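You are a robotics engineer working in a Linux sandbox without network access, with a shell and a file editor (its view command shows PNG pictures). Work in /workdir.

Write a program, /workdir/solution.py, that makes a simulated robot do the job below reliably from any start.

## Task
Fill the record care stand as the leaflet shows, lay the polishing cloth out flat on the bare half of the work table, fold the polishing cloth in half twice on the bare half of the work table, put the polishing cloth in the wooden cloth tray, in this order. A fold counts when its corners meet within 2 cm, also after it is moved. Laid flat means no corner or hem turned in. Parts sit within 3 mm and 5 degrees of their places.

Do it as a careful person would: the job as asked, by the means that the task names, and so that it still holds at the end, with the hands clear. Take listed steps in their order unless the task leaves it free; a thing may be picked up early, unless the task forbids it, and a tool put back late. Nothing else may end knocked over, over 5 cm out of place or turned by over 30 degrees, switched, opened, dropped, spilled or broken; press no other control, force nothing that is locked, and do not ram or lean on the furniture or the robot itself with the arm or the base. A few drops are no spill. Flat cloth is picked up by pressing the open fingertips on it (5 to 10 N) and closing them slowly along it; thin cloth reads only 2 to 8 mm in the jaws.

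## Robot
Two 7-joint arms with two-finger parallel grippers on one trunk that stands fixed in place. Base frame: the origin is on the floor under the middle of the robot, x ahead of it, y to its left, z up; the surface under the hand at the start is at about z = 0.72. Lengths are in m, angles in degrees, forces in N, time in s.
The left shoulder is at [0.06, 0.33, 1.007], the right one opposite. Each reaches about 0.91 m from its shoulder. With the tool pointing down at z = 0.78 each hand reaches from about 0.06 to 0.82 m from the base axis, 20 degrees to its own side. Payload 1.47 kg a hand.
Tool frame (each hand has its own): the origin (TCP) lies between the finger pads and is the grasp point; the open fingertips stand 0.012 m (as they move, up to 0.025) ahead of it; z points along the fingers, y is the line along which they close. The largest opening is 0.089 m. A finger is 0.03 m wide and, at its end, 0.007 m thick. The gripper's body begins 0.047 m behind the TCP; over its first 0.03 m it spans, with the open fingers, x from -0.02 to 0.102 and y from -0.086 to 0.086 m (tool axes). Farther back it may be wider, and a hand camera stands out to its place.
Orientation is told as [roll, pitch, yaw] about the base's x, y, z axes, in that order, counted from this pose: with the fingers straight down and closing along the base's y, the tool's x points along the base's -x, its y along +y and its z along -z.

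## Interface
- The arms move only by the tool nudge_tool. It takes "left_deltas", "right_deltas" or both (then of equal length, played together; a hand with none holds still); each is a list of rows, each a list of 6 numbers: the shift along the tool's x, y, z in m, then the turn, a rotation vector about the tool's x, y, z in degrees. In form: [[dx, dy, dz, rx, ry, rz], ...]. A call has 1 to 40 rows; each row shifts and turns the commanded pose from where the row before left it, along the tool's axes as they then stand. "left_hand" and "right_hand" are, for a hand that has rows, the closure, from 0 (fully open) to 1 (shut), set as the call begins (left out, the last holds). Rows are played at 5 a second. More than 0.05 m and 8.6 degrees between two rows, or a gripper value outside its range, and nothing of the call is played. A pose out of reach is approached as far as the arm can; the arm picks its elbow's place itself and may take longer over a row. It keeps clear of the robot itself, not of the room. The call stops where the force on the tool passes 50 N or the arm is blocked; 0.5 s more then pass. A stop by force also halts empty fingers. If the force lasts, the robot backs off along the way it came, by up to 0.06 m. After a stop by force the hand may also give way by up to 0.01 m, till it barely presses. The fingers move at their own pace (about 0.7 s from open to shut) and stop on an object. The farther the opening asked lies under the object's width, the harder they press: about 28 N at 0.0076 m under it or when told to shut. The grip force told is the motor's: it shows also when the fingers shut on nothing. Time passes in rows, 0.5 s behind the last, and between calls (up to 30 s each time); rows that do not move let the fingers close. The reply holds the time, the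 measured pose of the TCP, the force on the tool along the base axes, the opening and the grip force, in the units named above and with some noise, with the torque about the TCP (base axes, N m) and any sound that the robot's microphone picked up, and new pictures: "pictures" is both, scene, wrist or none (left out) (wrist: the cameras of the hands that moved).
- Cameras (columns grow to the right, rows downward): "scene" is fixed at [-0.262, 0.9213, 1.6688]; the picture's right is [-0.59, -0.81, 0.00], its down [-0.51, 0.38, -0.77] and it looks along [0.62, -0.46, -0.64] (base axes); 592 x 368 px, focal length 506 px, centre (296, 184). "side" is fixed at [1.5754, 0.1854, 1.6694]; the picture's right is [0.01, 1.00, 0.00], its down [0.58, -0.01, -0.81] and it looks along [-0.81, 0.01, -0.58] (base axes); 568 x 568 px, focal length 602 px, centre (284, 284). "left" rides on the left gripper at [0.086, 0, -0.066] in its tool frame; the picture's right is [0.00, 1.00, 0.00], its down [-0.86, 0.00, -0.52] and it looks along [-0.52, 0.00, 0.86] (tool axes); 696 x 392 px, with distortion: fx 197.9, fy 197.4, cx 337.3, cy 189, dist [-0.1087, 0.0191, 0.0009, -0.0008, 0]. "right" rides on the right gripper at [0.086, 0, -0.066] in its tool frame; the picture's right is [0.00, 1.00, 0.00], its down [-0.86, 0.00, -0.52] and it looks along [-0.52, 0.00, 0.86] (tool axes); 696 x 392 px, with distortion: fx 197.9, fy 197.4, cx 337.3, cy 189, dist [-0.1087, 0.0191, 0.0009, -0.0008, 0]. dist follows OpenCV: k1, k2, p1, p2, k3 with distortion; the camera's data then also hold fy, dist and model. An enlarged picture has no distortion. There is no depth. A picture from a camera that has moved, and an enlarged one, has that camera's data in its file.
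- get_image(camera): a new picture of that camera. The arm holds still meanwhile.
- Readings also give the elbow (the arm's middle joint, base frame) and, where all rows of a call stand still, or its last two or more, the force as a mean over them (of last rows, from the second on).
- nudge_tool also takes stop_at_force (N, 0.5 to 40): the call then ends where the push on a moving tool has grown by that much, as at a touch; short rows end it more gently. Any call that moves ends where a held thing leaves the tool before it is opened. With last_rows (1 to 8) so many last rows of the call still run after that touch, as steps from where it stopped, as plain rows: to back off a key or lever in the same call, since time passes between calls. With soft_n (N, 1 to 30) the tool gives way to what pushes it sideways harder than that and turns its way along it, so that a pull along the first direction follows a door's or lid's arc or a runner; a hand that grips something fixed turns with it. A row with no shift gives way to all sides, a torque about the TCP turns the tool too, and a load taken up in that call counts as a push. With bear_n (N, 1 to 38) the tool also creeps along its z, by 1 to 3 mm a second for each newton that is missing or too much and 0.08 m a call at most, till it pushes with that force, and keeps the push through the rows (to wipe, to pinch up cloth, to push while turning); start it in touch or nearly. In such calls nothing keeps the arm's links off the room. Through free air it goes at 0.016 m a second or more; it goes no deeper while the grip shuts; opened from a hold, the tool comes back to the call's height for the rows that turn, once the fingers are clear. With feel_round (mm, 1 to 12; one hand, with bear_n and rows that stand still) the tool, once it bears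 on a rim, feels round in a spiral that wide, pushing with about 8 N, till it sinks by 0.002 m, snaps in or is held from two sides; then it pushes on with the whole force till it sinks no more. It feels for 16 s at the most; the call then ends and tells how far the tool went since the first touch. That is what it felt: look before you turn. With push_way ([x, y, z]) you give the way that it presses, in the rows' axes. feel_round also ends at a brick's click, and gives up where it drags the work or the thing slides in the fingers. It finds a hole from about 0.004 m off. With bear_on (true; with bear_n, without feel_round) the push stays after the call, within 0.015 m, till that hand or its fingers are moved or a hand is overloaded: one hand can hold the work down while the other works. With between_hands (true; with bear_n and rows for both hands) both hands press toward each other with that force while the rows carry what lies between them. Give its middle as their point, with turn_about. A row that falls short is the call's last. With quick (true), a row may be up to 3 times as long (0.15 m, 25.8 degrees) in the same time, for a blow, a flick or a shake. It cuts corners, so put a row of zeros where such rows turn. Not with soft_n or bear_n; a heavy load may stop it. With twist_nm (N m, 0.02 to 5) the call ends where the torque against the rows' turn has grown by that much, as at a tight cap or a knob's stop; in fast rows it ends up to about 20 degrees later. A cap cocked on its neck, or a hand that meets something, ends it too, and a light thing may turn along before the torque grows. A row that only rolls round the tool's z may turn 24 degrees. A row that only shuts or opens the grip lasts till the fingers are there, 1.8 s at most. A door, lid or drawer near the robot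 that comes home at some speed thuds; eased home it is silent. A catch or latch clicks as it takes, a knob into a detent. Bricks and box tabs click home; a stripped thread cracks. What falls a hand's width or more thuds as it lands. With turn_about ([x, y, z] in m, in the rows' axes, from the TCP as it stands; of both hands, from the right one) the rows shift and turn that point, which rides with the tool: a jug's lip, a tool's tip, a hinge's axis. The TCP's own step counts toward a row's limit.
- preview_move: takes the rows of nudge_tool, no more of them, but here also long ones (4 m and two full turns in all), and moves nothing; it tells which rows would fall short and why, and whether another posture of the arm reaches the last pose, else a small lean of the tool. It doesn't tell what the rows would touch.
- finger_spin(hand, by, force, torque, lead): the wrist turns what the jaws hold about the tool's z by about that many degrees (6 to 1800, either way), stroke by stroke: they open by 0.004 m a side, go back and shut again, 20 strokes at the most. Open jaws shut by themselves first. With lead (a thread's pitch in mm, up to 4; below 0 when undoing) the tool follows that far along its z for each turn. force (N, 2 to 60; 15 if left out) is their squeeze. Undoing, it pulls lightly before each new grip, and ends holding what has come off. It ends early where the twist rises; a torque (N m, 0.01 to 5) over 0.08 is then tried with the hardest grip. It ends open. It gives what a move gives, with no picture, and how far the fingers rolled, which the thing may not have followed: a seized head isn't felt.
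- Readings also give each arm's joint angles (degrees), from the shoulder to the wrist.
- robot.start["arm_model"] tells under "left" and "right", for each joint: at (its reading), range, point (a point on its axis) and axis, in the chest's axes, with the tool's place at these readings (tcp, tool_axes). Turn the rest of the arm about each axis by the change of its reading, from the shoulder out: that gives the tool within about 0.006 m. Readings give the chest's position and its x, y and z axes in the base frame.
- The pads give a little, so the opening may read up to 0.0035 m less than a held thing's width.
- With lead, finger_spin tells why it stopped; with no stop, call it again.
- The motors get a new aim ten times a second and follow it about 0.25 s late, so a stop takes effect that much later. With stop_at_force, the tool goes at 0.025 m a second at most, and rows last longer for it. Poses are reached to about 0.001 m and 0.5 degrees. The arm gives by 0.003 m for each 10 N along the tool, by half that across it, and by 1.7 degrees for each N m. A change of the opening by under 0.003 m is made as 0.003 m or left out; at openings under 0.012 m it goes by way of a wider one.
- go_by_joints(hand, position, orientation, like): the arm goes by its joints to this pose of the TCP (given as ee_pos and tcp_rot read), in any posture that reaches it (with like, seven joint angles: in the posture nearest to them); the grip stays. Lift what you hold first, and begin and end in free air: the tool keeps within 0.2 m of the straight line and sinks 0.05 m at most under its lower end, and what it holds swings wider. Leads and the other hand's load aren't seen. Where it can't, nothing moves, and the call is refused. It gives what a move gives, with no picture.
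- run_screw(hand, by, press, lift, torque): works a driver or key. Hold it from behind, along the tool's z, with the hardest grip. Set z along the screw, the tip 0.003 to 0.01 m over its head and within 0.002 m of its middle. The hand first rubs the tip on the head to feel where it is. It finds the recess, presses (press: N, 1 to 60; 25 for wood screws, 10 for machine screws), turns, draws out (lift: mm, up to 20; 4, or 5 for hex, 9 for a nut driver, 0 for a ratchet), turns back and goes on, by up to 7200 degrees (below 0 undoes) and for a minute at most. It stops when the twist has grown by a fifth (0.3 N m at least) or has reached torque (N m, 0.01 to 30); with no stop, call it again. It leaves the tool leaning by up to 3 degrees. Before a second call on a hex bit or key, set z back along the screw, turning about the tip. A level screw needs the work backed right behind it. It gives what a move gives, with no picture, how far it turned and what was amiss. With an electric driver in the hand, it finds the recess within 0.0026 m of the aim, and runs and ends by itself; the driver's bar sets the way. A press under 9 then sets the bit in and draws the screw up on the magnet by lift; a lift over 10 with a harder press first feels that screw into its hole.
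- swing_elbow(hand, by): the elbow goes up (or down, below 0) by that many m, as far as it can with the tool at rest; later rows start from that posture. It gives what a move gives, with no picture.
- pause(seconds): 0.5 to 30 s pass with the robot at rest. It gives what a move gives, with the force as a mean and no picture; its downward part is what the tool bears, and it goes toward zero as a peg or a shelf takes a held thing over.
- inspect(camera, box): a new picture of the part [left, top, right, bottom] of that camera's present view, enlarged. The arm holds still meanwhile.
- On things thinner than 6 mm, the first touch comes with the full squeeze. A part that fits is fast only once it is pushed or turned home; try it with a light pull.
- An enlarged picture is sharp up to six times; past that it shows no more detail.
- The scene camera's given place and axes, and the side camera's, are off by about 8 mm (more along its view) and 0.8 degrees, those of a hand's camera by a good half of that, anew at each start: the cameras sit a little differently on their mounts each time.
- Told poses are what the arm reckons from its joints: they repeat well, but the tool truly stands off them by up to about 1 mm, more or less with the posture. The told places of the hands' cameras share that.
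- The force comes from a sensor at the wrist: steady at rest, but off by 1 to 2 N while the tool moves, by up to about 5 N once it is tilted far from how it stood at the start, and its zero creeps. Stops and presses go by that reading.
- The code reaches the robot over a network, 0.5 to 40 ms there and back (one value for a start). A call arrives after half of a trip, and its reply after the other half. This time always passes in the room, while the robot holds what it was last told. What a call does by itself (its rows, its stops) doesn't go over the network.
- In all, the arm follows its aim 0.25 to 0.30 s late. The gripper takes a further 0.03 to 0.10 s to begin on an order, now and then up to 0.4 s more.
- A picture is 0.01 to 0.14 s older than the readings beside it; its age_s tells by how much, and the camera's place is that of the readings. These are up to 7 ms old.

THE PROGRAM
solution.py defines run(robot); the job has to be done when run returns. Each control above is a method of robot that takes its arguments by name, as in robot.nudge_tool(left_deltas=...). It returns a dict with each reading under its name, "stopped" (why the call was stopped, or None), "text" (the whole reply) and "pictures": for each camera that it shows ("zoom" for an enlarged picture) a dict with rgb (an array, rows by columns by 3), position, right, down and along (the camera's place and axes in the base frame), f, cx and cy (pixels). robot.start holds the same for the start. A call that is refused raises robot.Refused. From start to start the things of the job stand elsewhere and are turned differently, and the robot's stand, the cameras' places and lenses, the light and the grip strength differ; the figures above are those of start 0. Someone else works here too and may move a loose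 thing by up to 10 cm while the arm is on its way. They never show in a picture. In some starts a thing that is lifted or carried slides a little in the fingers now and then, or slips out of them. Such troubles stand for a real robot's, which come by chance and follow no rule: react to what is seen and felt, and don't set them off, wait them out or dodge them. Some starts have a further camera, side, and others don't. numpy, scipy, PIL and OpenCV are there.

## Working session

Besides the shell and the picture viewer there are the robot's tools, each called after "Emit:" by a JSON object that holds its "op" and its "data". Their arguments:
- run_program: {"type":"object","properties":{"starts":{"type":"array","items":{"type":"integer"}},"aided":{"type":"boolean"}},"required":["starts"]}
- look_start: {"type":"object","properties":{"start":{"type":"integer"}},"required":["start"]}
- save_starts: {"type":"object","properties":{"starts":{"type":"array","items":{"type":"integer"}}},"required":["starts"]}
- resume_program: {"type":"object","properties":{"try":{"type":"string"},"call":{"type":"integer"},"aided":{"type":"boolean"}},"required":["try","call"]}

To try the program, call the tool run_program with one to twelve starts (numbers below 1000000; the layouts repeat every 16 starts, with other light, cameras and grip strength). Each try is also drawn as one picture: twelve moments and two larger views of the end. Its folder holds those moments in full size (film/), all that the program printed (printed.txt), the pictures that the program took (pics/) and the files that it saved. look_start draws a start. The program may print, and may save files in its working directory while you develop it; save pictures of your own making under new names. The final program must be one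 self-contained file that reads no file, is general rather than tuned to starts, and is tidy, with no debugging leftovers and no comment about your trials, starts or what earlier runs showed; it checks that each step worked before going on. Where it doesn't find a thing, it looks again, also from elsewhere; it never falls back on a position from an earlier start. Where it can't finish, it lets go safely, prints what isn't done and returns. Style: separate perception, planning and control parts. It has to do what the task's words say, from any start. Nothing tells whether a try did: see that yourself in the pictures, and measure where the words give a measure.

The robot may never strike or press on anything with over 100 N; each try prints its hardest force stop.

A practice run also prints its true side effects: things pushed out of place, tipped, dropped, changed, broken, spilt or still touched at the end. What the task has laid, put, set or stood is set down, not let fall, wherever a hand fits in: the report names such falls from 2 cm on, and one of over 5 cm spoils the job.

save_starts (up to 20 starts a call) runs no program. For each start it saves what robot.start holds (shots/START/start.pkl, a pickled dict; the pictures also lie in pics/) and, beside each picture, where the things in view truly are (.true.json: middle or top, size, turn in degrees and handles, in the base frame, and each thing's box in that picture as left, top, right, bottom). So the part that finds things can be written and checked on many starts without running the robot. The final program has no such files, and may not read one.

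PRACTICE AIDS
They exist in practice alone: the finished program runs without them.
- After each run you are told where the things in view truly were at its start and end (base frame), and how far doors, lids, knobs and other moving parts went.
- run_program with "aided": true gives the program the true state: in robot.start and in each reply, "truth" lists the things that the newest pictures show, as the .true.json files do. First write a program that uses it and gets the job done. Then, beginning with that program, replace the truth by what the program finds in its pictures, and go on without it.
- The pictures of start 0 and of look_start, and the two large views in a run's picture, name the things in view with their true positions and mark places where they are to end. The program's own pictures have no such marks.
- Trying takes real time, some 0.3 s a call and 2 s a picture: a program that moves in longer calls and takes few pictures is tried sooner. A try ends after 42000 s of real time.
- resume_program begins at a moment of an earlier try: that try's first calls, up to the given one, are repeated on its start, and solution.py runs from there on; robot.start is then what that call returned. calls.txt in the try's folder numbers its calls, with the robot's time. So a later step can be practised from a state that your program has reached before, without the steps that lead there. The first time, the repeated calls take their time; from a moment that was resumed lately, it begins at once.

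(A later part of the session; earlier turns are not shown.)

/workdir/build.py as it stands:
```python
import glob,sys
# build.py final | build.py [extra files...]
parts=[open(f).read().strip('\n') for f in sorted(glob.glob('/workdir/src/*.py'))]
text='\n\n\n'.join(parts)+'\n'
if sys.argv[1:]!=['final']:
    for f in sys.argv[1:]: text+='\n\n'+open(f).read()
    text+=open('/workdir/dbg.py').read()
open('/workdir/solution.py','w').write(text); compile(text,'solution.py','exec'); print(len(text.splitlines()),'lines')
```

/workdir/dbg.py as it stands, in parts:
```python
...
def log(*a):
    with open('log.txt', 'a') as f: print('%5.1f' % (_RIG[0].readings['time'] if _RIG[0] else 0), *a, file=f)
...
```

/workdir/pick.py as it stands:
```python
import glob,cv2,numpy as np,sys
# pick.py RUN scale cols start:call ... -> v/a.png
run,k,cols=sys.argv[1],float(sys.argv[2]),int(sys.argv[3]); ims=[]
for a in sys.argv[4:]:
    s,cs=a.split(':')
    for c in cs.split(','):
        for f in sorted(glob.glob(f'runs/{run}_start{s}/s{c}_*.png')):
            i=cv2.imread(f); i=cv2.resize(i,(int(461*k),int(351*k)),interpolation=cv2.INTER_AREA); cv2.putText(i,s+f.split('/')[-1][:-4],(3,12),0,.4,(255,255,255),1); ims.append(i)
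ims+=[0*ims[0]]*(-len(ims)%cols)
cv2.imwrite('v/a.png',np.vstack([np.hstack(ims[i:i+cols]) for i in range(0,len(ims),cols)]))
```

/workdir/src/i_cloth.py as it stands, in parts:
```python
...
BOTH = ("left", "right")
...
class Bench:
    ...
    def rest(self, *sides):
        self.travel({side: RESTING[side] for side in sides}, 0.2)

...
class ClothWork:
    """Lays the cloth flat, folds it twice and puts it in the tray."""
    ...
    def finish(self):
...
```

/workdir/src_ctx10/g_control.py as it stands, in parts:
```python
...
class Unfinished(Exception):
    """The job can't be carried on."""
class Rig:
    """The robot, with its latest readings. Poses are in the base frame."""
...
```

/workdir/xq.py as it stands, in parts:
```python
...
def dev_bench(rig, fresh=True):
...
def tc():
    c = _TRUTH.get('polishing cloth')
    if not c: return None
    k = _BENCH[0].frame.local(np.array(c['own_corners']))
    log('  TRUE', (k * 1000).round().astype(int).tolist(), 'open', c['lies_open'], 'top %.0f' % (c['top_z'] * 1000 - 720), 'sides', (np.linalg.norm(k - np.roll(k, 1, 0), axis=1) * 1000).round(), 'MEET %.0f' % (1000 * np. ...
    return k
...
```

```bash
cd /workdir && cat > e2.py <<'E'
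_tns = ClothWork.take_next_step
_fl = ClothWork.flatten
def _fl2(self, o, s):
    if self.rig.readings['time'] > 400: raise Unfinished('dev time cap')
    return _fl(self, o, s)
ClothWork.flatten = _fl2
def run(robot):
    rig = Rig(robot); b = dev_bench(rig, True); c = ClothWork(rig, b)
    try: c.finish(); log('FINISHED')
    except Unfinished as e: log('UNFINISHED', e)
    b.rest(*BOTH); tc()
E
python build.py xp.py xq.py e2.py
```

```text
2280 lines
```

Emit:
{"op": "run_program", "data": {"starts": [1,3,13,18,25,29,30,32], "aided": true}}

```text
start 1: the program ran to its end; ended at 423 s after 220 calls; force stops 0; side effects: none; picture: runs/083_start1/film.png
truly, at the start (base frame, m): record wash bottle middle [0.63, 0.465, 0.8], turned -90.0 degrees; stylus fluid vial middle [0.55, 0.285, 0.78], turned -90.0 degrees; record weight middle [0.625, 0.38, 0.766], turned -90.0 degrees; single adaptor middle [0.548, 0.346, 0.754], turned -90.0 degrees; velvet record brush middle [0.547, 0.446, 0.763], turned -86.0 degrees; bubble level middle [0.62, 0.295, 0.757], turned -90.0 degrees; polishing cloth middle [0.654, 0.084, 0.742], its own corners [[0.674, 0.063, 0.721], [0.736, 0.018, 0.725], [0.65, 0.124, 0.721], [0.548, 0.106, 0.721]], 21% lying open; bare half of the work table top [0.75, 0.31, 0.72], turned -90.0 degrees; tray top [0.616, -0.298, 0.725], turned -94.0 degrees; cream care board middle [0.665, 0.38, 0.734], turned -90.0 degrees; record care stand middle [0.75, 0.38, 0.76], turned -90.0 degrees; wooden cloth tray middle [0.616, -0.298, 0.731], turned -94.0 degrees
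truly, at the end (base frame, m): record wash bottle middle [0.63, 0.465, 0.8], turned -90.0 degrees; stylus fluid vial middle [0.55, 0.285, 0.78], turned -90.0 degrees; record weight middle [0.625, 0.38, 0.766], turned -90.0 degrees; single adaptor middle [0.548, 0.346, 0.754], turned -90.0 degrees; velvet record brush middle [0.547, 0.446, 0.763], turned -86.0 degrees; bubble level middle [0.62, 0.295, 0.757], turned -90.0 degrees; polishing cloth middle [0.744, 0.04, 0.729], its own corners [[0.778, 0.184, 0.721], [0.583, 0.009, 0.721], [0.738, -0.09, 0.722], [0.679, 0.119, 0.721]], 43% lying open; bare half of the work table top [0.75, 0.31, 0.72], turned -90.0 degrees; tray top [0.616, -0.298, 0.725], turned -94.0 degrees; wooden cloth tray middle [0.616, -0.298, 0.731], turned -94.0 degrees
truly, parts that move: badge die slide slides from 0 (shut) to 100 (open) mm: 0 at the start, 0 to 0 on the way, 0 at the end; badge press plunger slides from 0 (shut) to 31 (open) mm: -0 at the start, -0 to -0 on the way, -0 at the end

start 3: the program ran to its end; ended at 345 s after 185 calls; force stops 0; side effects: none; picture: runs/083_start3/film.png
truly, at the start (base frame, m): record wash bottle middle [0.63, 0.565, 0.8], turned -90.0 degrees; stylus fluid vial middle [0.55, 0.385, 0.78], turned -90.0 degrees; record weight middle [0.625, 0.48, 0.766], turned -90.0 degrees; single adaptor middle [0.548, 0.446, 0.754], turned -90.0 degrees; velvet record brush middle [0.547, 0.546, 0.763], turned -86.0 degrees; bubble level middle [0.62, 0.395, 0.757], turned -90.0 degrees; polishing cloth middle [0.654, 0.184, 0.742], its own corners [[0.674, 0.163, 0.721], [0.736, 0.118, 0.725], [0.65, 0.224, 0.721], [0.549, 0.206, 0.721]], 21% lying open; bare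 half of the work table top [0.75, 0.41, 0.72], turned -90.0 degrees; tray top [0.617, -0.22, 0.725], turned -90.0 degrees; wooden cloth tray middle [0.617, -0.22, 0.731], turned -90.0 degrees; cream care board middle [0.665, 0.48, 0.734], turned -90.0 degrees
truly, at the end (base frame, m): record wash bottle middle [0.63, 0.565, 0.8], turned -90.0 degrees; stylus fluid vial middle [0.55, 0.385, 0.78], turned -90.0 degrees; record weight middle [0.625, 0.48, 0.766], turned -90.0 degrees; single adaptor middle [0.548, 0.446, 0.754], turned -90.0 degrees; velvet record brush middle [0.547, 0.546, 0.763], turned -86.0 degrees; bubble level middle [0.62, 0.395, 0.757], turned -90.0 degrees; polishing cloth middle [0.758, 0.087, 0.736], its own corners [[0.701, 0.054, 0.733], [0.668, -0.013, 0.745], [0.686, 0.045, 0.723], [0.705, 0.047, 0.73]], 19% lying open; bare half of the work table top [0.75, 0.41, 0.72], turned -90.0 degrees; tray top [0.617, -0.22, 0.725], turned -90.0 degrees; leaflet middle [0.95, 0.368, 0.853], turned -90.0 degrees; badge press plunger middle [1.02, -0.09, 0.857], slid to -0.0 (shut 0.0, open 0.031); badge die slide middle [1.009, -0.09, 0.742], slid to 0.0 (shut 0.0, open 0.1); wooden cloth tray middle [0.617, -0.22, 0.731], turned -90.0 degrees; cream care board middle [0.665, 0.48, 0.734], turned -90.0 degrees; record care stand middle [0.75, 0.48, 0.76], turned -90.0 degrees; pin badge middle [0.848, -0.26, 0.727], turned -97.0 degrees
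truly, parts that move: badge die slide slides from 0 (shut) to 100 (open) mm: 0 at the start, 0 to 0 on the way, 0 at the end; badge press plunger slides from 0 (shut) to 31 (open) mm: -0 at the start, -0 to -0 on the way, -0 at the end
^^^^^^^^^^^^^^^^^^^^^^
              0.22, gaps, 1)
              ^^^^^^^^^^^^^^
  File "solution.py", line 1625, in move
    raise Setback(stopped)
<run_path>.Setback: the arm fell short of its goal

start 13: the program ran to its end; ended at 414 s after 221 calls; force stops 0; side effects: none; picture: runs/083_start13/film.png
truly, at the start (base frame, m): record wash bottle middle [0.48, 0.465, 0.8], turned -90.0 degrees; stylus fluid vial middle [0.4, 0.285, 0.78], turned -90.0 degrees; record weight middle [0.475, 0.38, 0.766], turned -90.0 degrees; single adaptor middle [0.398, 0.346, 0.754], turned -90.0 degrees; velvet record brush middle [0.397, 0.446, 0.763], turned -86.0 degrees; bubble level middle [0.47, 0.295, 0.757], turned -90.0 degrees; polishing cloth middle [0.504, 0.085, 0.742], its own corners [[0.524, 0.063, 0.721], [0.586, 0.018, 0.725], [0.5, 0.124, 0.721], [0.398, 0.106, 0.721]], 21% lying open; bare half of the work table top [0.6, 0.31, 0.72], turned -90.0 degrees; tray top [0.458, -0.29, 0.725], turned -88.0 degrees; cream care board middle [0.515, 0.38, 0.734], turned -90.0 degrees; record care stand middle [0.6, 0.38, 0.76], turned -90.0 degrees; wooden cloth tray middle [0.458, -0.29, 0.731], turned -88.0 degrees; leaflet middle [0.802, 0.227, 0.853], turned -94.0 degrees
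truly, at the end (base frame, m): record wash bottle middle [0.48, 0.465, 0.8], turned -90.0 degrees; stylus fluid vial middle [0.4, 0.285, 0.78], turned -90.0 degrees; record weight middle [0.475, 0.38, 0.766], turned -90.0 degrees; single adaptor middle [0.398, 0.346, 0.754], turned -90.0 degrees; velvet record brush middle [0.397, 0.446, 0.763], turned -86.0 degrees; bubble level middle [0.47, 0.295, 0.757], turned -90.0 degrees; polishing cloth middle [0.484, 0.041, 0.721], its own corners [[0.644, -0.113, 0.721], [0.334, -0.114, 0.721], [0.324, 0.186, 0.721], [0.621, 0.184, 0.721]], 98% lying open; bare half of the work table top [0.6, 0.31, 0.72], turned -90.0 degrees; tray top [0.458, -0.29, 0.725], turned -88.0 degrees; wooden cloth tray middle [0.458, -0.29, 0.731], turned -88.0 degrees; cream care board middle [0.515, 0.38, 0.734], turned -90.0 degrees; record care stand middle [0.6, 0.38, 0.76], turned -90.0 degrees
truly, parts that move: badge die slide slides from 0 (shut) to 100 (open) mm: 0 at the start, 0 to 0 on the way, 0 at the end; badge press plunger slides from 0 (shut) to 31 (open) mm: -0 at the start, -0 to -0 on the way, -0 at the end

start 18: the program ran to its end; ended at 442 s after 220 calls; force stops 0; side effects: none; picture: runs/083_start18/film.png
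truly, at the start (base frame, m): record wash bottle middle [0.58, 0.515, 0.8], turned -90.0 degrees; stylus fluid vial middle [0.5, 0.335, 0.78], turned -90.0 degrees; record weight middle [0.575, 0.43, 0.766], turned -90.0 degrees; single adaptor middle [0.498, 0.396, 0.754], turned -90.0 degrees; velvet record brush middle [0.497, 0.496, 0.763], turned -86.0 degrees; bubble level middle [0.57, 0.345, 0.757], turned -90.0 degrees; polishing cloth middle [0.604, 0.134, 0.742], its own corners [[0.624, 0.113, 0.721], [0.686, 0.068, 0.725], [0.6, 0.174, 0.721], [0.499, 0.156, 0.721]], 21% lying open; bare half of the work table top [0.7, 0.36, 0.72], turned -90.0 degrees; tray top [0.553, -0.254, 0.725], turned -89.0 degrees; wooden cloth tray middle [0.553, -0.254, 0.731], turned -89.0 degrees; cream care board middle [0.615, 0.43, 0.734], turned -90.0 degrees
truly, at the end (base frame, m): record wash bottle middle [0.58, 0.515, 0.8], turned -90.0 degrees; stylus fluid vial middle [0.5, 0.335, 0.78], turned -90.0 degrees; record weight middle [0.575, 0.43, 0.766], turned -90.0 degrees; single adaptor middle [0.498, 0.396, 0.754], turned -90.0 degrees; velvet record brush middle [0.497, 0.496, 0.763], turned -86.0 degrees; bubble level middle [0.57, 0.345, 0.757], turned -90.0 degrees; polishing cloth middle [0.69, 0.058, 0.727], its own corners [[0.521, 0.042, 0.723], [0.708, 0.249, 0.721], [0.682, 0.108, 0.734], [0.717, -0.08, 0.723]], 48% lying open; bare half of the work table top [0.7, 0.36, 0.72], turned -90.0 degrees; tray top [0.553, -0.254, 0.725], turned -89.0 degrees; wooden cloth tray middle [0.553, -0.254, 0.731], turned -89.0 degrees; cream care board middle [0.615, 0.43, 0.734], turned -90.0 degrees
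truly, parts that move: badge die slide slides from 0 (shut) to 100 (open) mm: 0 at the start, 0 to 0 on the way, 0 at the end; badge press plunger slides from 0 (shut) to 31 (open) mm: -0 at the start, -0 to -0 on the way, -0 at the end

start 25: the program ran to its end; ended at 414 s after 218 calls; force stops 0; side effects: none; picture: runs/083_start25/film.png
truly, at the start (base frame, m): record wash bottle middle [0.53, 0.465, 0.8], turned -90.0 degrees; stylus fluid vial middle [0.45, 0.285, 0.78], turned -90.0 degrees; record weight middle [0.525, 0.38, 0.766], turned -90.0 degrees; single adaptor middle [0.448, 0.346, 0.754], turned -90.0 degrees; velvet record brush middle [0.447, 0.446, 0.763], turned -86.0 degrees; bubble level middle [0.52, 0.295, 0.757], turned -90.0 degrees; polishing cloth middle [0.554, 0.085, 0.742], its own corners [[0.574, 0.063, 0.721], [0.636, 0.018, 0.725], [0.55, 0.124, 0.721], [0.448, 0.106, 0.721]], 21% lying open; bare half of the work table top [0.65, 0.31, 0.72], turned -90.0 degrees; tray top [0.507, -0.275, 0.725], turned -88.0 degrees; cream care board middle [0.565, 0.38, 0.734], turned -90.0 degrees; record care stand middle [0.65, 0.38, 0.76], turned -90.0 degrees; wooden cloth tray middle [0.507, -0.275, 0.731], turned -88.0 degrees
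truly, at the end (base frame, m): record wash bottle middle [0.53, 0.465, 0.8], turned -90.0 degrees; stylus fluid vial middle [0.45, 0.285, 0.78], turned -90.0 degrees; record weight middle [0.525, 0.38, 0.766], turned -90.0 degrees; single adaptor middle [0.448, 0.346, 0.754], turned -90.0 degrees; velvet record brush middle [0.447, 0.446, 0.763], turned -86.0 degrees; bubble level middle [0.52, 0.295, 0.757], turned -90.0 degrees; polishing cloth middle [0.657, 0.041, 0.738], its own corners [[0.563, 0.085, 0.721], [0.595, -0.05, 0.721], [0.629, -0.059, 0.726], [0.646, -0.01, 0.742]], 18% lying open; bare half of the work table top [0.65, 0.31, 0.72], turned -90.0 degrees; tray top [0.507, -0.275, 0.725], turned -88.0 degrees; leaflet middle [0.866, 0.215, 0.853], turned -89.0 degrees; cream care board middle [0.565, 0.38, 0.734], turned -90.0 degrees; record care stand middle [0.65, 0.38, 0.76], turned -90.0 degrees; badge press plunger middle [0.92, -0.19, 0.857], slid to -0.0 (shut 0.0, open 0.031); wooden cloth tray middle [0.507, -0.275, 0.731], turned -88.0 degrees; badge die slide middle [0.909, -0.19, 0.742], slid to 0.0 (shut 0.0, open 0.1); pin badge middle [0.748, -0.359, 0.727], turned -97.0 degrees
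truly, parts that move: badge die slide slides from 0 (shut) to 100 (open) mm: 0 at the start, 0 to 0 on the way, 0 at the end; badge press plunger slides from 0 (shut) to 31 (open) mm: -0 at the start, -0 to -0 on the way, -0 at the end
^^^^^^^^^^^^^^^^^^^^^^
              0.22, gaps, 1)
              ^^^^^^^^^^^^^^
  File "solution.py", line 1625, in move
    raise Setback(stopped)
<run_path>.Setback: the arm fell short of its goal

start 29: the program ran to its end; ended at 415 s after 207 calls; force stops 1, the hardest at 63 N; side effects: none; picture: runs/083_start29/film.png
truly, at the start (base frame, m): record wash bottle middle [0.48, 0.465, 0.8], turned -90.0 degrees; stylus fluid vial middle [0.4, 0.285, 0.78], turned -90.0 degrees; record weight middle [0.475, 0.38, 0.766], turned -90.0 degrees; single adaptor middle [0.398, 0.346, 0.754], turned -90.0 degrees; velvet record brush middle [0.397, 0.446, 0.763], turned -86.0 degrees; bubble level middle [0.47, 0.295, 0.757], turned -90.0 degrees; polishing cloth middle [0.504, 0.084, 0.742], its own corners [[0.524, 0.063, 0.721], [0.586, 0.018, 0.725], [0.5, 0.124, 0.721], [0.398, 0.106, 0.721]], 21% lying open; bare half of the work table top [0.6, 0.31, 0.72], turned -90.0 degrees; tray top [0.458, -0.29, 0.725], turned -88.0 degrees; cream care board middle [0.515, 0.38, 0.734], turned -90.0 degrees; record care stand middle [0.6, 0.38, 0.76], turned -90.0 degrees
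truly, at the end (base frame, m): record wash bottle middle [0.48, 0.465, 0.8], turned -90.0 degrees; stylus fluid vial middle [0.4, 0.285, 0.78], turned -90.0 degrees; record weight middle [0.475, 0.38, 0.766], turned -90.0 degrees; single adaptor middle [0.398, 0.346, 0.754], turned -90.0 degrees; velvet record brush middle [0.397, 0.446, 0.763], turned -86.0 degrees; bubble level middle [0.47, 0.295, 0.757], turned -90.0 degrees; polishing cloth middle [0.533, 0.012, 0.731], its own corners [[0.551, 0.144, 0.73], [0.417, 0.116, 0.721], [0.451, -0.028, 0.725], [0.629, -0.019, 0.746]], 34% lying open; bare half of the work table top [0.6, 0.31, 0.72], turned -90.0 degrees; tray top [0.458, -0.29, 0.725], turned -88.0 degrees; wooden cloth tray middle [0.458, -0.29, 0.731], turned -88.0 degrees; cream care board middle [0.515, 0.38, 0.734], turned -90.0 degrees; record care stand middle [0.6, 0.38, 0.76], turned -90.0 degrees
truly, parts that move: badge die slide slides from 0 (shut) to 100 (open) mm: 0 at the start, 0 to 0 on the way, 0 at the end; badge press plunger slides from 0 (shut) to 31 (open) mm: -0 at the start, -0 to -0 on the way, -0 at the end

start 30: the program ran to its end; ended at 348 s after 179 calls; force stops 0; side effects: none; picture: runs/083_start30/film.png
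truly, at the start (base frame, m): record wash bottle middle [0.48, 0.615, 0.8], turned -90.0 degrees; stylus fluid vial middle [0.4, 0.435, 0.78], turned -90.0 degrees; record weight middle [0.475, 0.53, 0.766], turned -90.0 degrees; single adaptor middle [0.398, 0.496, 0.754], turned -90.0 degrees; velvet record brush middle [0.397, 0.596, 0.763], turned -86.0 degrees; bubble level middle [0.47, 0.445, 0.757], turned -90.0 degrees; polishing cloth middle [0.504, 0.235, 0.742], its own corners [[0.524, 0.213, 0.721], [0.586, 0.168, 0.725], [0.5, 0.274, 0.721], [0.398, 0.256, 0.721]], 21% lying open; bare half of the work table top [0.6, 0.46, 0.72], turned -90.0 degrees; tray top [0.468, -0.133, 0.725], turned -97.0 degrees; cream care board middle [0.515, 0.53, 0.734], turned -90.0 degrees; record care stand middle [0.6, 0.53, 0.76], turned -90.0 degrees; wooden cloth tray middle [0.468, -0.133, 0.731], turned -97.0 degrees; leaflet middle [0.807, 0.34, 0.853], turned -95.0 degrees; badge press plunger middle [0.87, -0.04, 0.857], slid to -0.0 (shut 0.0, open 0.031)
truly, at the end (base frame, m): record wash bottle middle [0.48, 0.615, 0.8], turned -90.0 degrees; stylus fluid vial middle [0.4, 0.435, 0.78], turned -90.0 degrees; record weight middle [0.475, 0.53, 0.766], turned -90.0 degrees; single adaptor middle [0.398, 0.496, 0.754], turned -90.0 degrees; velvet record brush middle [0.397, 0.596, 0.763], turned -86.0 degrees; bubble level middle [0.47, 0.445, 0.757], turned -90.0 degrees; polishing cloth middle [0.572, 0.125, 0.733], its own corners [[0.594, 0.238, 0.729], [0.426, 0.089, 0.721], [0.571, 0.206, 0.727], [0.583, 0.228, 0.726]], 25% lying open; bare half of the work table top [0.6, 0.46, 0.72], turned -90.0 degrees; tray top [0.468, -0.133, 0.725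], turned -97.0 degrees; leaflet middle [0.807, 0.34, 0.853], turned -95.0 degrees; badge press plunger middle [0.87, -0.04, 0.857], slid to -0.0 (shut 0.0, open 0.031); cream care board middle [0.515, 0.53, 0.734], turned -90.0 degrees; record care stand middle [0.6, 0.53, 0.76], turned -90.0 degrees; wooden cloth tray middle [0.468, -0.133, 0.731], turned -97.0 degrees; badge die slide middle [0.859, -0.04, 0.742], slid to 0.0 (shut 0.0, open 0.1); pin badge middle [0.698, -0.209, 0.727], turned -97.0 degrees
truly, parts that move: badge press plunger slides from 0 (shut) to 31 (open) mm: -0 at the start, -0 to -0 on the way, -0 at the end; badge die slide slides from 0 (shut) to 100 (open) mm: 0 at the start, 0 to 0 on the way, 0 at the end
^^^^^^^^^^^^^^^^^^^^^^
              0.22, gaps, 1)
              ^^^^^^^^^^^^^^
  File "solution.py", line 1625, in move
    raise Setback(stopped)
<run_path>.Setback: the arm fell short of its goal

start 32: the program ran to its end; ended at 400 s after 208 calls; force stops 0; side effects: none; picture: runs/083_start32/film.png
truly, at the start (base frame, m): record wash bottle middle [0.53, 0.615, 0.8], turned -90.0 degrees; stylus fluid vial middle [0.45, 0.435, 0.78], turned -90.0 degrees; record weight middle [0.525, 0.53, 0.766], turned -90.0 degrees; single adaptor middle [0.448, 0.496, 0.754], turned -90.0 degrees; velvet record brush middle [0.447, 0.596, 0.763], turned -86.0 degrees; bubble level middle [0.52, 0.445, 0.757], turned -90.0 degrees; polishing cloth middle [0.554, 0.234, 0.742], its own corners [[0.574, 0.213, 0.721], [0.636, 0.168, 0.725], [0.55, 0.274, 0.721], [0.449, 0.256, 0.721]], 21% lying open; bare half of the work table top [0.65, 0.46, 0.72], turned -90.0 degrees; tray top [0.518, -0.177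, 0.725], turned -98.0 degrees; cream care board middle [0.565, 0.53, 0.734], turned -90.0 degrees; record care stand middle [0.65, 0.53, 0.76], turned -90.0 degrees; wooden cloth tray middle [0.518, -0.177, 0.731], turned -98.0 degrees
truly, at the end (base frame, m): record wash bottle middle [0.53, 0.615, 0.8], turned -90.0 degrees; stylus fluid vial middle [0.45, 0.435, 0.78], turned -90.0 degrees; record weight middle [0.525, 0.53, 0.766], turned -90.0 degrees; single adaptor middle [0.448, 0.496, 0.754], turned -90.0 degrees; velvet record brush middle [0.447, 0.596, 0.763], turned -86.0 degrees; bubble level middle [0.52, 0.445, 0.757], turned -90.0 degrees; polishing cloth middle [0.521, -0.174, 0.728], its own corners [[0.607, -0.11, 0.732], [0.598, -0.111, 0.726], [0.599, -0.113, 0.727], [0.605, -0.109, 0.731]], 26% lying open; bare half of the work table top [0.65, 0.46, 0.72], turned -90.0 degrees; tray top [0.518, -0.177, 0.725], turned -98.0 degrees; cream care board middle [0.565, 0.53, 0.734], turned -90.0 degrees; wooden cloth tray middle [0.518, -0.177, 0.731], turned -98.0 degrees; record care stand middle [0.65, 0.53, 0.76], turned -90.0 degrees
truly, parts that move: badge die slide slides from 0 (shut) to 100 (open) mm: 0 at the start, 0 to 0 on the way, 0 at the end; badge press plunger slides from 0 (shut) to 31 (open) mm: -0 at the start, -0 to -0 on the way, -0 at the end
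```

```bash
cd /workdir && python sq.py 083; grep -h "SHORT\|STOP" runs/083*/log.txt | grep -v stop_at_force | cut -c1-330 | head -30
```

```text
083_start1 [18:21] out [34:40] spr !nothing [51:24] out [69:25] spr [89:31] [94:31] out [114:36] spr [132:49] spr [150:48] spr [168:36] [173:37] out [194:35] spr [212:41] spr !short [219:43]  real 4937
083_start13 [18:21] out [34:42] spr [50:53] spr !slip [59:52] out [79:39] spr [97:48] spr [114:54] spr [130:35] [135:38] out [155:31] spr [174:63] [179:63] NEAR [210:98] pull [220:98]  real 4338
083_start18 [18:21] out [35:40] spr [53:47] spr !nothing [71:46] out [88:30] spr [104:57] spr [123:71] spr [139:60] [144:64] out [165:37] spr [181:38] spr [197:64] spr [214:45] [219:48]  real 4961
083_start25 [18:21] out [35:36] spr [53:57] [58:57] NEAR [89:96] pull [99:96] smooth [120:100] F1 [140:51 f1 m317] shift [149:51 f1 m313] F2 [180:30 f2 m107] pull [190:31] out [211:23]  real 3919
083_start29 [18:21] out [34:37] spr [52:72] [57:72] NEAR [88:98] F1 [107:52 f1 m317] shift [116:50 f1 m314] F2 [146:31 f2 m115] pull [156:31] out [174:31] spr [190:68] spr !stopped in row 22 (left hand [206:34]  real 4021
083_start3 [18:21] out [37:34] spr [56:84] [61:85] NEAR [93:100] F1 [114:52 f1 m316] shift [123:52 f1 m314] F2 [153:27 f2 m23] out [175:21]  real 3416
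083_start30 [18:21] out [35:42] spr [53:79] [58:80] NEAR [90:99] F1 [109:50 f1 m318] shift [118:49 f1 m316] F2 [148:27 f2 m26] out [169:18]  real 3316
083_start32 [18:21] out [35:34] spr [51:70] [56:70] NEAR [88:97] pull [97:95] smooth [117:100] F1 [136:50 f1 m312] shift [145:51 f1 m309] F2 [179:26 f2 m11] shift [189:26 f2 m11] put_away [206:26 f2 m11]  real 3698
407.8    SHORT time: 407.8 left_ee_pos: [0.6238, 0.0278, 0.8986] left_tcp_rot: [0.0, -1.5, 90.2] left_wrist_force: [-0.2, -0.3, 0.0] left_wrist_torque: [0.05, -0.04, 0.0] left_finger_gap: 0.0464 left_grip_force: 0.1 left_joint angles: [22.5, 38.1, 8.9, 74.8, -7.4, 68.4, -57. [22.5, 38.1, 8.9, 74.8, -7.4, 68.4, -57.5] [9.2, 66.9,
102.9 #53 nudge 6  l [464.5   2.5 758.1] [  0.4   4.1 149.6] gap 46.0 g0 F[-0.4  0.8 -0.4] STOP stopped in row 6 (right hand): the held thing left the tool;
129.8 #68 nudge 17  r [670.9 -96.  741.3] [-10.5   9.5 -44.8] gap 51.6 g6 F[-5.3 -2.9 -4.7] STOP stopped in row 5 (right hand): the arm was blocked; the comm
411.3    SHORT time: 411.3 left_ee_pos: [0.5313, 0.0515, 1.0772] left_tcp_rot: [0.3, -3.3, -0.1] left_wrist_force: [-0.5, 1.0, 0.1] left_wrist_torque: [-0.16, -0.09, 0.0] left_finger_gap: 0.0 left_grip_force: 16.2 left_joint angles: [11.8, 12.5, 22.8, 85.0, -7.0, 80.9, -145. [11.8, 12.5, 22.8, 85.0, -7.0, 80.9, -145.1] [6.1, 73.
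412.1    SHORT time: 412.1 left_ee_pos: [0.5313, 0.0514, 1.0772] left_tcp_rot: [0.3, -3.3, -0.1] left_wrist_force: [-0.4, 1.0, -0.2] left_wrist_torque: [-0.15, -0.07, 0.0] left_finger_gap: 0.0 left_grip_force: 16.6 left_joint angles: [11.9, 12.5, 22.8, 85.0, -7.0, 80.9, -145 [11.9, 12.5, 22.8, 85.0, -7.0, 80.9, -145.1] [6.2, 73.
412.9    SHORT time: 412.9 left_ee_pos: [0.5313, 0.0514, 1.0772] left_tcp_rot: [0.3, -3.3, -0.1] left_wrist_force: [-0.4, 1.0, -0.1] left_wrist_torque: [-0.16, -0.07, 0.0] left_finger_gap: 0.0 left_grip_force: 16.3 left_joint angles: [11.8, 12.5, 22.8, 85.0, -7.0, 80.9, -145 [11.8, 12.5, 22.8, 85.0, -7.0, 80.9, -145.1] [6.2, 73.
413.7    SHORT time: 413.7 left_ee_pos: [0.5313, 0.0514, 1.0772] left_tcp_rot: [0.3, -3.3, -0.1] left_wrist_force: [-0.5, 1.0, -0.1] left_wrist_torque: [-0.16, -0.07, 0.0] left_finger_gap: 0.0 left_grip_force: 16.3 left_joint angles: [11.8, 12.5, 22.8, 85.0, -7.0, 80.9, -145 [11.8, 12.5, 22.8, 85.0, -7.0, 80.9, -145.1] [6.2, 73.
396.5 #200 nudge 24  l [ 396.3   94.9 1052.8] [-5.1 -3.6 81.6] gap 2.4 g7 F[-1.4 -1.9  3.1] r [ 450.9  -60.1 1050.1] [ -3.5  -1.8 -60. ] gap 2.4 g4 F[-1.8  2.2  3. ] STOP stopped in row 22 (left hand): the force on the tool passed 
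340.2    SHORT time: 340.2 left_ee_pos: [0.6295, 0.1273, 1.0792] left_tcp_rot: [0.0, -3.1, -0.2] left_wrist_force: [0.4, 0.5, 0.4] left_wrist_torque: [-0.08, 0.07, -0.01] left_finger_gap: 0.0 left_grip_force: 22.3 left_joint angles: [14.1, 25.4, 8.7, 65.7, -4.9, 86.3, -158.1 [14.1, 25.4, 8.7, 65.7, -4.9, 86.3, -158.1] [27.2, 59.
340.9    SHORT time: 340.9 left_ee_pos: [0.6295, 0.1273, 1.0793] left_tcp_rot: [0.0, -3.1, -0.2] left_wrist_force: [0.2, 0.5, 0.4] left_wrist_torque: [-0.08, 0.02, -0.01] left_finger_gap: 0.0 left_grip_force: 22.9 left_joint angles: [14.1, 25.4, 8.7, 65.7, -4.9, 86.3, -158.1 [14.1, 25.4, 8.7, 65.7, -4.9, 86.3, -158.1] [27.2, 59.
341.6    SHORT time: 341.6 left_ee_pos: [0.6295, 0.1273, 1.0793] left_tcp_rot: [0.0, -3.1, -0.2] left_wrist_force: [0.3, 0.4, 0.5] left_wrist_torque: [-0.06, 0.04, -0.01] left_finger_gap: 0.0 left_grip_force: 22.4 left_joint angles: [14.1, 25.4, 8.7, 65.7, -4.9, 86.3, -158.1 [14.1, 25.4, 8.7, 65.7, -4.9, 86.3, -158.1] [27.2, 59.
342.4    SHORT time: 342.4 left_ee_pos: [0.6295, 0.1273, 1.0793] left_tcp_rot: [0.0, -3.1, -0.2] left_wrist_force: [0.2, 0.5, 0.4] left_wrist_torque: [-0.07, 0.02, -0.01] left_finger_gap: 0.0 left_grip_force: 23.0 left_joint angles: [14.1, 25.4, 8.7, 65.7, -4.9, 86.3, -158.1 [14.1, 25.4, 8.7, 65.7, -4.9, 86.3, -158.1] [27.2, 59.
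343.1    SHORT time: 343.1 left_ee_pos: [0.6295, 0.1273, 1.0793] left_tcp_rot: [0.0, -3.1, -0.2] left_wrist_force: [0.1, 0.4, 0.6] left_wrist_torque: [-0.07, 0.02, 0.0] left_finger_gap: 0.0 left_grip_force: 22.7 left_joint angles: [14.1, 25.4, 8.7, 65.7, -4.9, 86.3, -158.1]  [14.1, 25.4, 8.7, 65.7, -4.9, 86.3, -158.1] [27.2, 59.
343.8    SHORT time: 343.8 left_ee_pos: [0.6295, 0.1273, 1.0793] left_tcp_rot: [0.0, -3.1, -0.2] left_wrist_force: [0.1, 0.4, 0.5] left_wrist_torque: [-0.06, 0.02, 0.0] left_finger_gap: 0.0 left_grip_force: 22.9 left_joint angles: [14.1, 25.4, 8.7, 65.7, -4.9, 86.3, -158.1]  [14.1, 25.4, 8.7, 65.7, -4.9, 86.3, -158.1] [27.2, 59.
344.5    SHORT time: 344.5 left_ee_pos: [0.6295, 0.1273, 1.0793] left_tcp_rot: [0.0, -3.1, -0.2] left_wrist_force: [0.2, 0.5, 0.3] left_wrist_torque: [-0.08, 0.02, -0.01] left_finger_gap: 0.0 left_grip_force: 22.9 left_joint angles: [14.1, 25.4, 8.7, 65.7, -4.9, 86.3, -158.1 [14.1, 25.4, 8.7, 65.7, -4.9, 86.3, -158.1] [27.2, 59.
343.1    SHORT time: 343.1 left_ee_pos: [0.4811, 0.2012, 1.078] left_tcp_rot: [0.2, -2.9, 0.1] left_wrist_force: [0.1, 1.1, 0.1] left_wrist_torque: [-0.19, 0.0, 0.0] left_finger_gap: 0.0 left_grip_force: 22.2 left_joint angles: [45.1, -10.9, -24.7, 109.8, -5.9, 77.5, -158.1] [45.1, -10.9, -24.7, 109.8, -5.9, 77.5, -158.1] [19.3,
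343.9    SHORT time: 343.9 left_ee_pos: [0.4811, 0.2012, 1.078] left_tcp_rot: [0.2, -2.9, 0.1] left_wrist_force: [0.1, 1.0, -0.2] left_wrist_torque: [-0.16, -0.01, -0.01] left_finger_gap: 0.0 left_grip_force: 22.1 left_joint angles: [45.1, -10.9, -24.7, 109.8, -5.9, 77.5, -1 [45.1, -10.9, -24.7, 109.8, -5.9, 77.5, -158.1] [19.2,
344.7    SHORT time: 344.7 left_ee_pos: [0.4811, 0.2012, 1.078] left_tcp_rot: [0.2, -2.9, 0.1] left_wrist_force: [0.0, 1.0, -0.2] left_wrist_torque: [-0.17, -0.02, -0.01] left_finger_gap: 0.0 left_grip_force: 21.1 left_joint angles: [45.1, -10.9, -24.7, 109.8, -5.9, 77.5, -1 [45.1, -10.9, -24.7, 109.8, -5.9, 77.5, -158.1] [19.2,
345.5    SHORT time: 345.5 left_ee_pos: [0.4811, 0.2012, 1.078] left_tcp_rot: [0.2, -2.9, 0.1] left_wrist_force: [0.1, 1.0, -0.2] left_wrist_torque: [-0.17, 0.0, -0.01] left_finger_gap: 0.0 left_grip_force: 21.4 left_joint angles: [45.1, -10.9, -24.7, 109.8, -5.9, 77.5, -158 [45.1, -10.9, -24.7, 109.8, -5.9, 77.5, -158.1] [19.2,
346.3    SHORT time: 346.3 left_ee_pos: [0.4811, 0.2012, 1.078] left_tcp_rot: [0.2, -2.9, 0.1] left_wrist_force: [-0.1, 0.9, -0.1] left_wrist_torque: [-0.15, -0.03, -0.01] left_finger_gap: 0.0 left_grip_force: 21.5 left_joint angles: [45.1, -10.9, -24.7, 109.8, -5.9, 77.5, - [45.1, -10.9, -24.7, 109.8, -5.9, 77.5, -158.1] [19.2,
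347.1    SHORT time: 347.1 left_ee_pos: [0.4811, 0.2012, 1.078] left_tcp_rot: [0.2, -2.9, 0.1] left_wrist_force: [-0.2, 1.2, -0.1] left_wrist_torque: [-0.2, -0.04, -0.01] left_finger_gap: 0.0 left_grip_force: 22.4 left_joint angles: [45.1, -10.9, -24.7, 109.8, -5.9, 77.5, -1 [45.1, -10.9, -24.7, 109.8, -5.9, 77.5, -158.1] [19.2,
347.9    SHORT time: 347.9 left_ee_pos: [0.4811, 0.2012, 1.078] left_tcp_rot: [0.2, -2.9, 0.1] left_wrist_force: [-0.1, 0.9, -0.1] left_wrist_torque: [-0.16, -0.03, -0.01] left_finger_gap: 0.0 left_grip_force: 21.6 left_joint angles: [45.1, -10.9, -24.7, 109.8, -5.9, 77.5, - [45.1, -10.9, -24.7, 109.8, -5.9, 77.5, -158.1] [19.2,
```

```bash
cd /workdir && python pick.py 083 0.58 6 1:034,069,089,114,132,150,168,194,212 13:034,050,079,097,114,130,155,174 18:035,053,088,104,123,139,165,181,197,214 25:035,053,058
```

```text
(no output)
```

View /workdir/v/a.png

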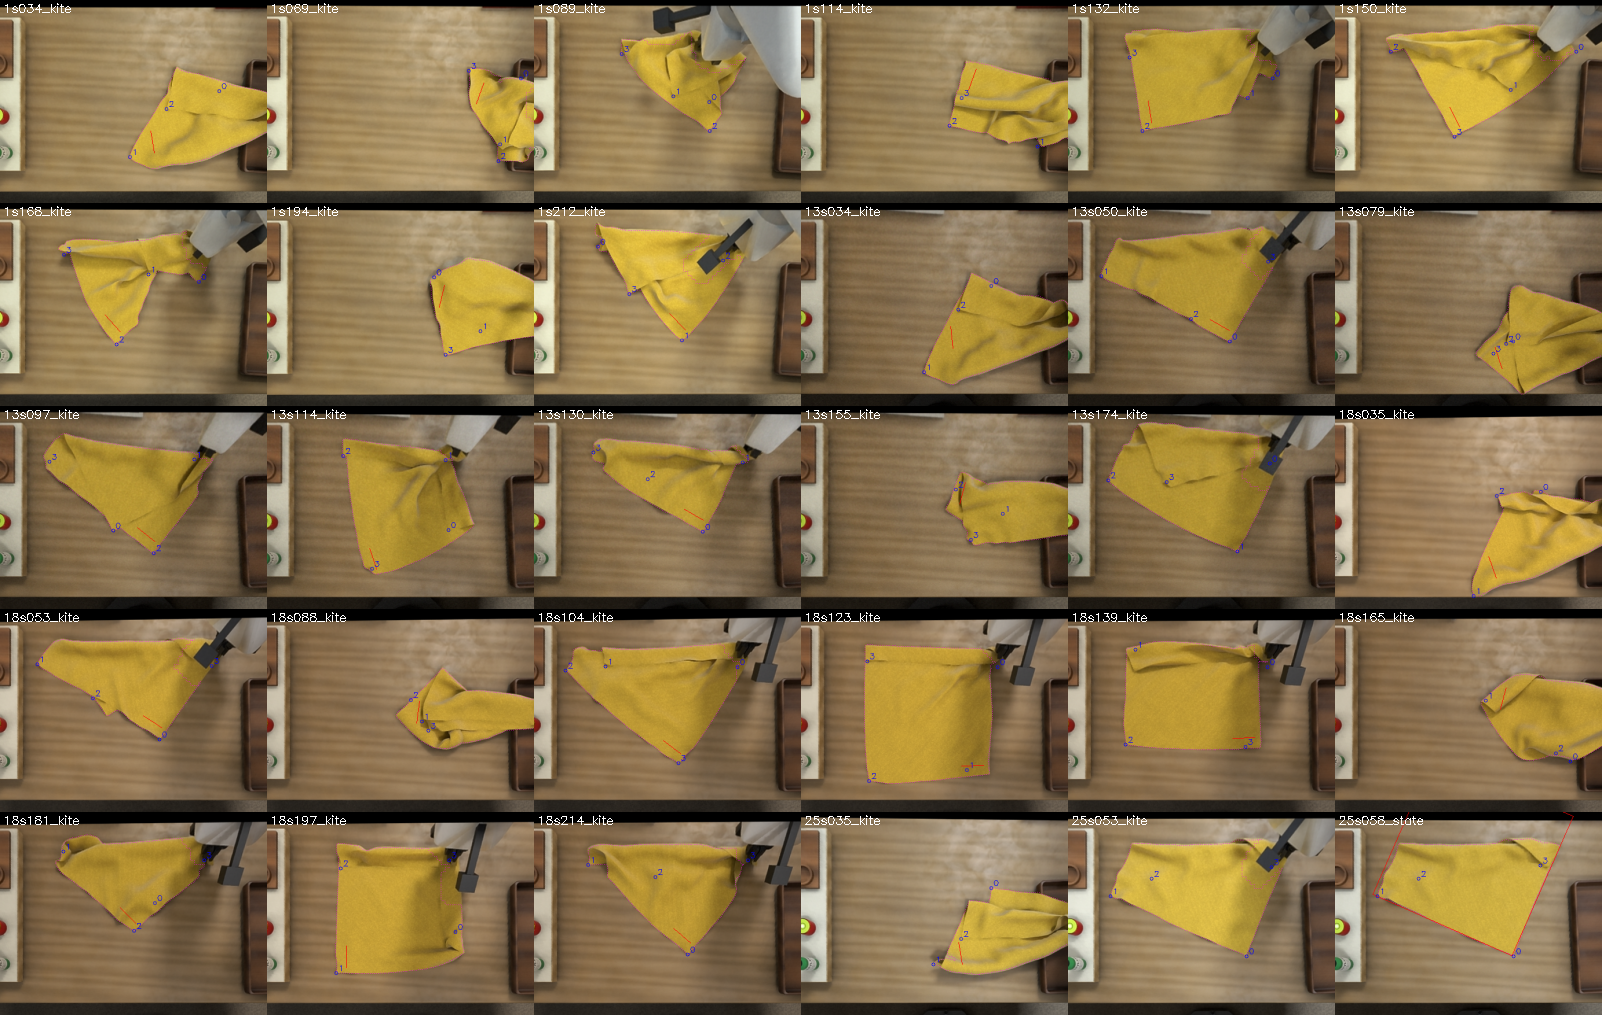

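```bash
cd /workdir; for s in 25 29 3 30 32; do echo == $s; sed -n '/> shift/,/> draw_out\|> put_away/p' runs/083_start$s/log.txt | grep "SEEN\|TRUE\|GAPS\|DISAG\|STOP" | sed -e "s/array(//g" -e 's/  */ /g; s/\. / /g; s/\.\]/]/g; s/\[ /[/g; s/, /,/g' | cut -c1-200 | head -10; done; ls runs/083_start25/s1[4-8]*
```

```text
== 25
275.5 SEEN f1 area 0.50 [175.3 -41.5] -87.3 sides [-2 -1 -2 -2] [2 1 2 2] corners [2 2 2 5] excess [1.7 0.7]
275.5 TRUE [[14,28,9],[324,42,2],[327,43,1],[15,27,8]] open 0.51 top 9 sides [2 310 3 312] MEET 313
285.1 DISAGREE 0.0 cm2
303.1 GAPS ridge [45.5,2.4]
315.1 GAPS pinched [12.3,2.4]
315.1 TRUE [[41,33,6],[299,40,2],[312,37,1],[39,30,6]] open 0.44 top 28 sides [4 258 13 273] MEET 273
319.2 GAPS hang [12.3,2.4]
348.8 SEEN f2 area 0.29 [83.1 -50.6] 1.9 sides [-28 -23 -4 -5] [4 4 5 1] corners [-7 10 -2 5] excess [18.2 9.6]
348.8 TRUE [[3,23,1],[22,29,1],[-23,-7,4],[-37,-60,-10]] open 0.3 top 23 sides [93 20 58 57] MEET 107
365.2 SEEN f0 area 0.30 [95.5 -80 ] 4.4 sides [111 129 -3 -4] [195 193 144 117] corners [208 164 -2 136] faults [207.6 163.8 8.6 136.3] hems [0,0]
== 29
224.7 SEEN f1 area 0.50 [173.5 -41.4] -87.1 sides [-2 -3 -3 -3] [3 2 3 2] corners [1 2 2 6] excess [-0.1 2.4]
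224.7 TRUE [[12,27,7],[321,32,17],[326,42,1],[15,24,6]] open 0.5 top 17 sides [4 309 20 312] MEET 314
234.2 DISAGREE 0.0 cm2
245.4 GAPS ridge [45.6,2.7]
259.0 GAPS pinched [11.6,2.7]
259.0 TRUE [[40,32,7],[296,30,17],[302,41,1],[43,29,6]] open 0.44 top 32 sides [4 256 20 259] MEET 262
263.1 GAPS hang [11.6,2.7]
289.1 SEEN f2 area 0.30 [88.5 -42.3] -0.7 sides [-32 -30 -4 -2] [3 3 2 2] corners [-12 8 3 3] excess [18.1 17.9]
289.1 TRUE [[13,37,1],[27,30,1],[-28,-62,-28],[-37,-63,-15]] open 0.31 top 24 sides [113 16 112 16] MEET 115
305.7 SEEN f0 area 0.32 [94.4 -69.4] 0.8 sides [102 120 -4 -2] [192 189 139 126] corners [204 157 2 140] faults [203.6 156.9 6.3 140.2] hems [0,0]
== 3
233.6 SEEN f1 area 0.50 [175.3 -40.1] -87.7 sides [-3 -2 -3 -2] [2 2 2 1] corners [2 2 2 5] excess [1.2 1.9]
233.6 TRUE [[15,31,4],[326,41,4],[329,42,1],[17,30,3]] open 0.52 top 8 sides [2 311 4 312] MEET 314
243.0 DISAGREE 0.0 cm2
255.0 GAPS ridge [46.1,3.2]
267.5 GAPS pinched [2.9,2.9]
267.5 TRUE [[54,42,1],[297,39,4],[313,33,1],[39,29,4]] open 0.44 top 32 sides [20 243 17 274] MEET 274
271.5 GAPS hang [2.9,2.9]
296.2 SEEN f2 area 0.27 [95.7 -41.6] -0.7 sides [-14 -3 -4 -3] [-4 1 -1 0] corners [3 3 -1 3] excess [11.4 3.6]
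296.2 TRUE [[20,39,2],[24,33,1],[6,24,1],[4,23,6]] open 0.27 top 28 sides [23 7 20 5] MEET 23
== 30
228.9 SEEN f1 area 0.49 [175.7 -40.2] -87.1 sides [-2 -2 -2 -3] [7 1 10 4] corners [2 1 10 10] excess [-2.2 -1.5]
228.9 TRUE [[15,28,6],[329,31,4],[331,37,1],[16,26,4]] open 0.49 top 23 sides [3 314 7 315] MEET 316
238.6 DISAGREE 2.3 cm2
251.7 GAPS ridge [45.6,3.2]
268.4 GAPS pinched [3.6,3.2]
268.4 TRUE [[52,37,2],[296,40,4],[312,36,1],[40,23,7]] open 0.43 top 31 sides [19 244 17 272] MEET 272
272.5 GAPS hang [3.6,3.2]
297.8 SEEN f2 area 0.27 [85.7 -45.5] 0.0 sides [-6 -7 -12 -5] [-1 2 -1 0] corners [6 5 2 9] excess [9.3 7 ]
297.8 TRUE [[19,38,1],[20,23,1],[2,18,1],[5,23,8]] open 0.27 top 24 sides [22 15 19 9] MEET 26
== 32
276.2 SEEN f1 area 0.50 [174.3 -40.4] -87.2 sides [-3 -2 -3 -2] [2 2 2 3] corners [2 3 1 8] excess [2.1 -0.5]
276.2 TRUE [[13,27,5],[321,40,5],[322,39,1],[14,26,3]] open 0.51 top 7 sides [2 308 4 308] MEET 309
285.7 DISAGREE 0.0 cm2
299.6 GAPS ridge [45.9,3.9]
314.6 GAPS pinched [3.6,3.9]
314.6 TRUE [[51,39,4],[291,42,5],[293,42,1],[51,38,3]] open 0.42 top 33 sides [1 240 4 242] MEET 242
318.6 GAPS hang [3.6,3.9]
343.6 SEEN f2 area 0.26 [94.2 -40.8] -1.9 sides [-3 -4 -3 -3] [-0 1 -1 0] corners [-0 1 2 -1] excess [4.5 3.1]
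343.6 TRUE [[19,40,7],[22,31,1],[23,33,2],[19,38,6]] open 0.26 top 11 sides [2 11 2 8] MEET 11
363.5 SEEN f2 area 0.26 [176.1 -130.9] -97.1 sides [-4 -5 -3 -4] [0 -1 -1 -1] corners [-1 2 2 1] excess [4.3 4.9]
runs/083_start25/s140_state.png
runs/083_start25/s149_state.png
runs/083_start25/s172_pinched_left.png
runs/083_start25/s180_state.png
```

```bash
cd /workdir && python - <<'E'
import glob,cv2,numpy as np,re
rows=[]
for s in (25,29,3,30,32):
    fs=sorted(glob.glob(f'runs/083_start{s}/s*.png')); k=[i for i,f in enumerate(fs) if 'pinched' in f][0]
    ims=[]
    for f in fs[k-2:k+2]:
        i=cv2.imread(f); 
        if 'state' in f: i=i[20:345,30:430]
        i=cv2.resize(i,(int(i.shape[1]*200/i.shape[0]),200),interpolation=cv2.INTER_AREA); cv2.putText(i,f[14:-4],(3,12),0,.4,(255,255,255),1); ims.append(i)
    rows.append(np.hstack(ims))
cv2.imwrite('v/a.png',np.vstack(rows))
E
```

```text
(no output)
```

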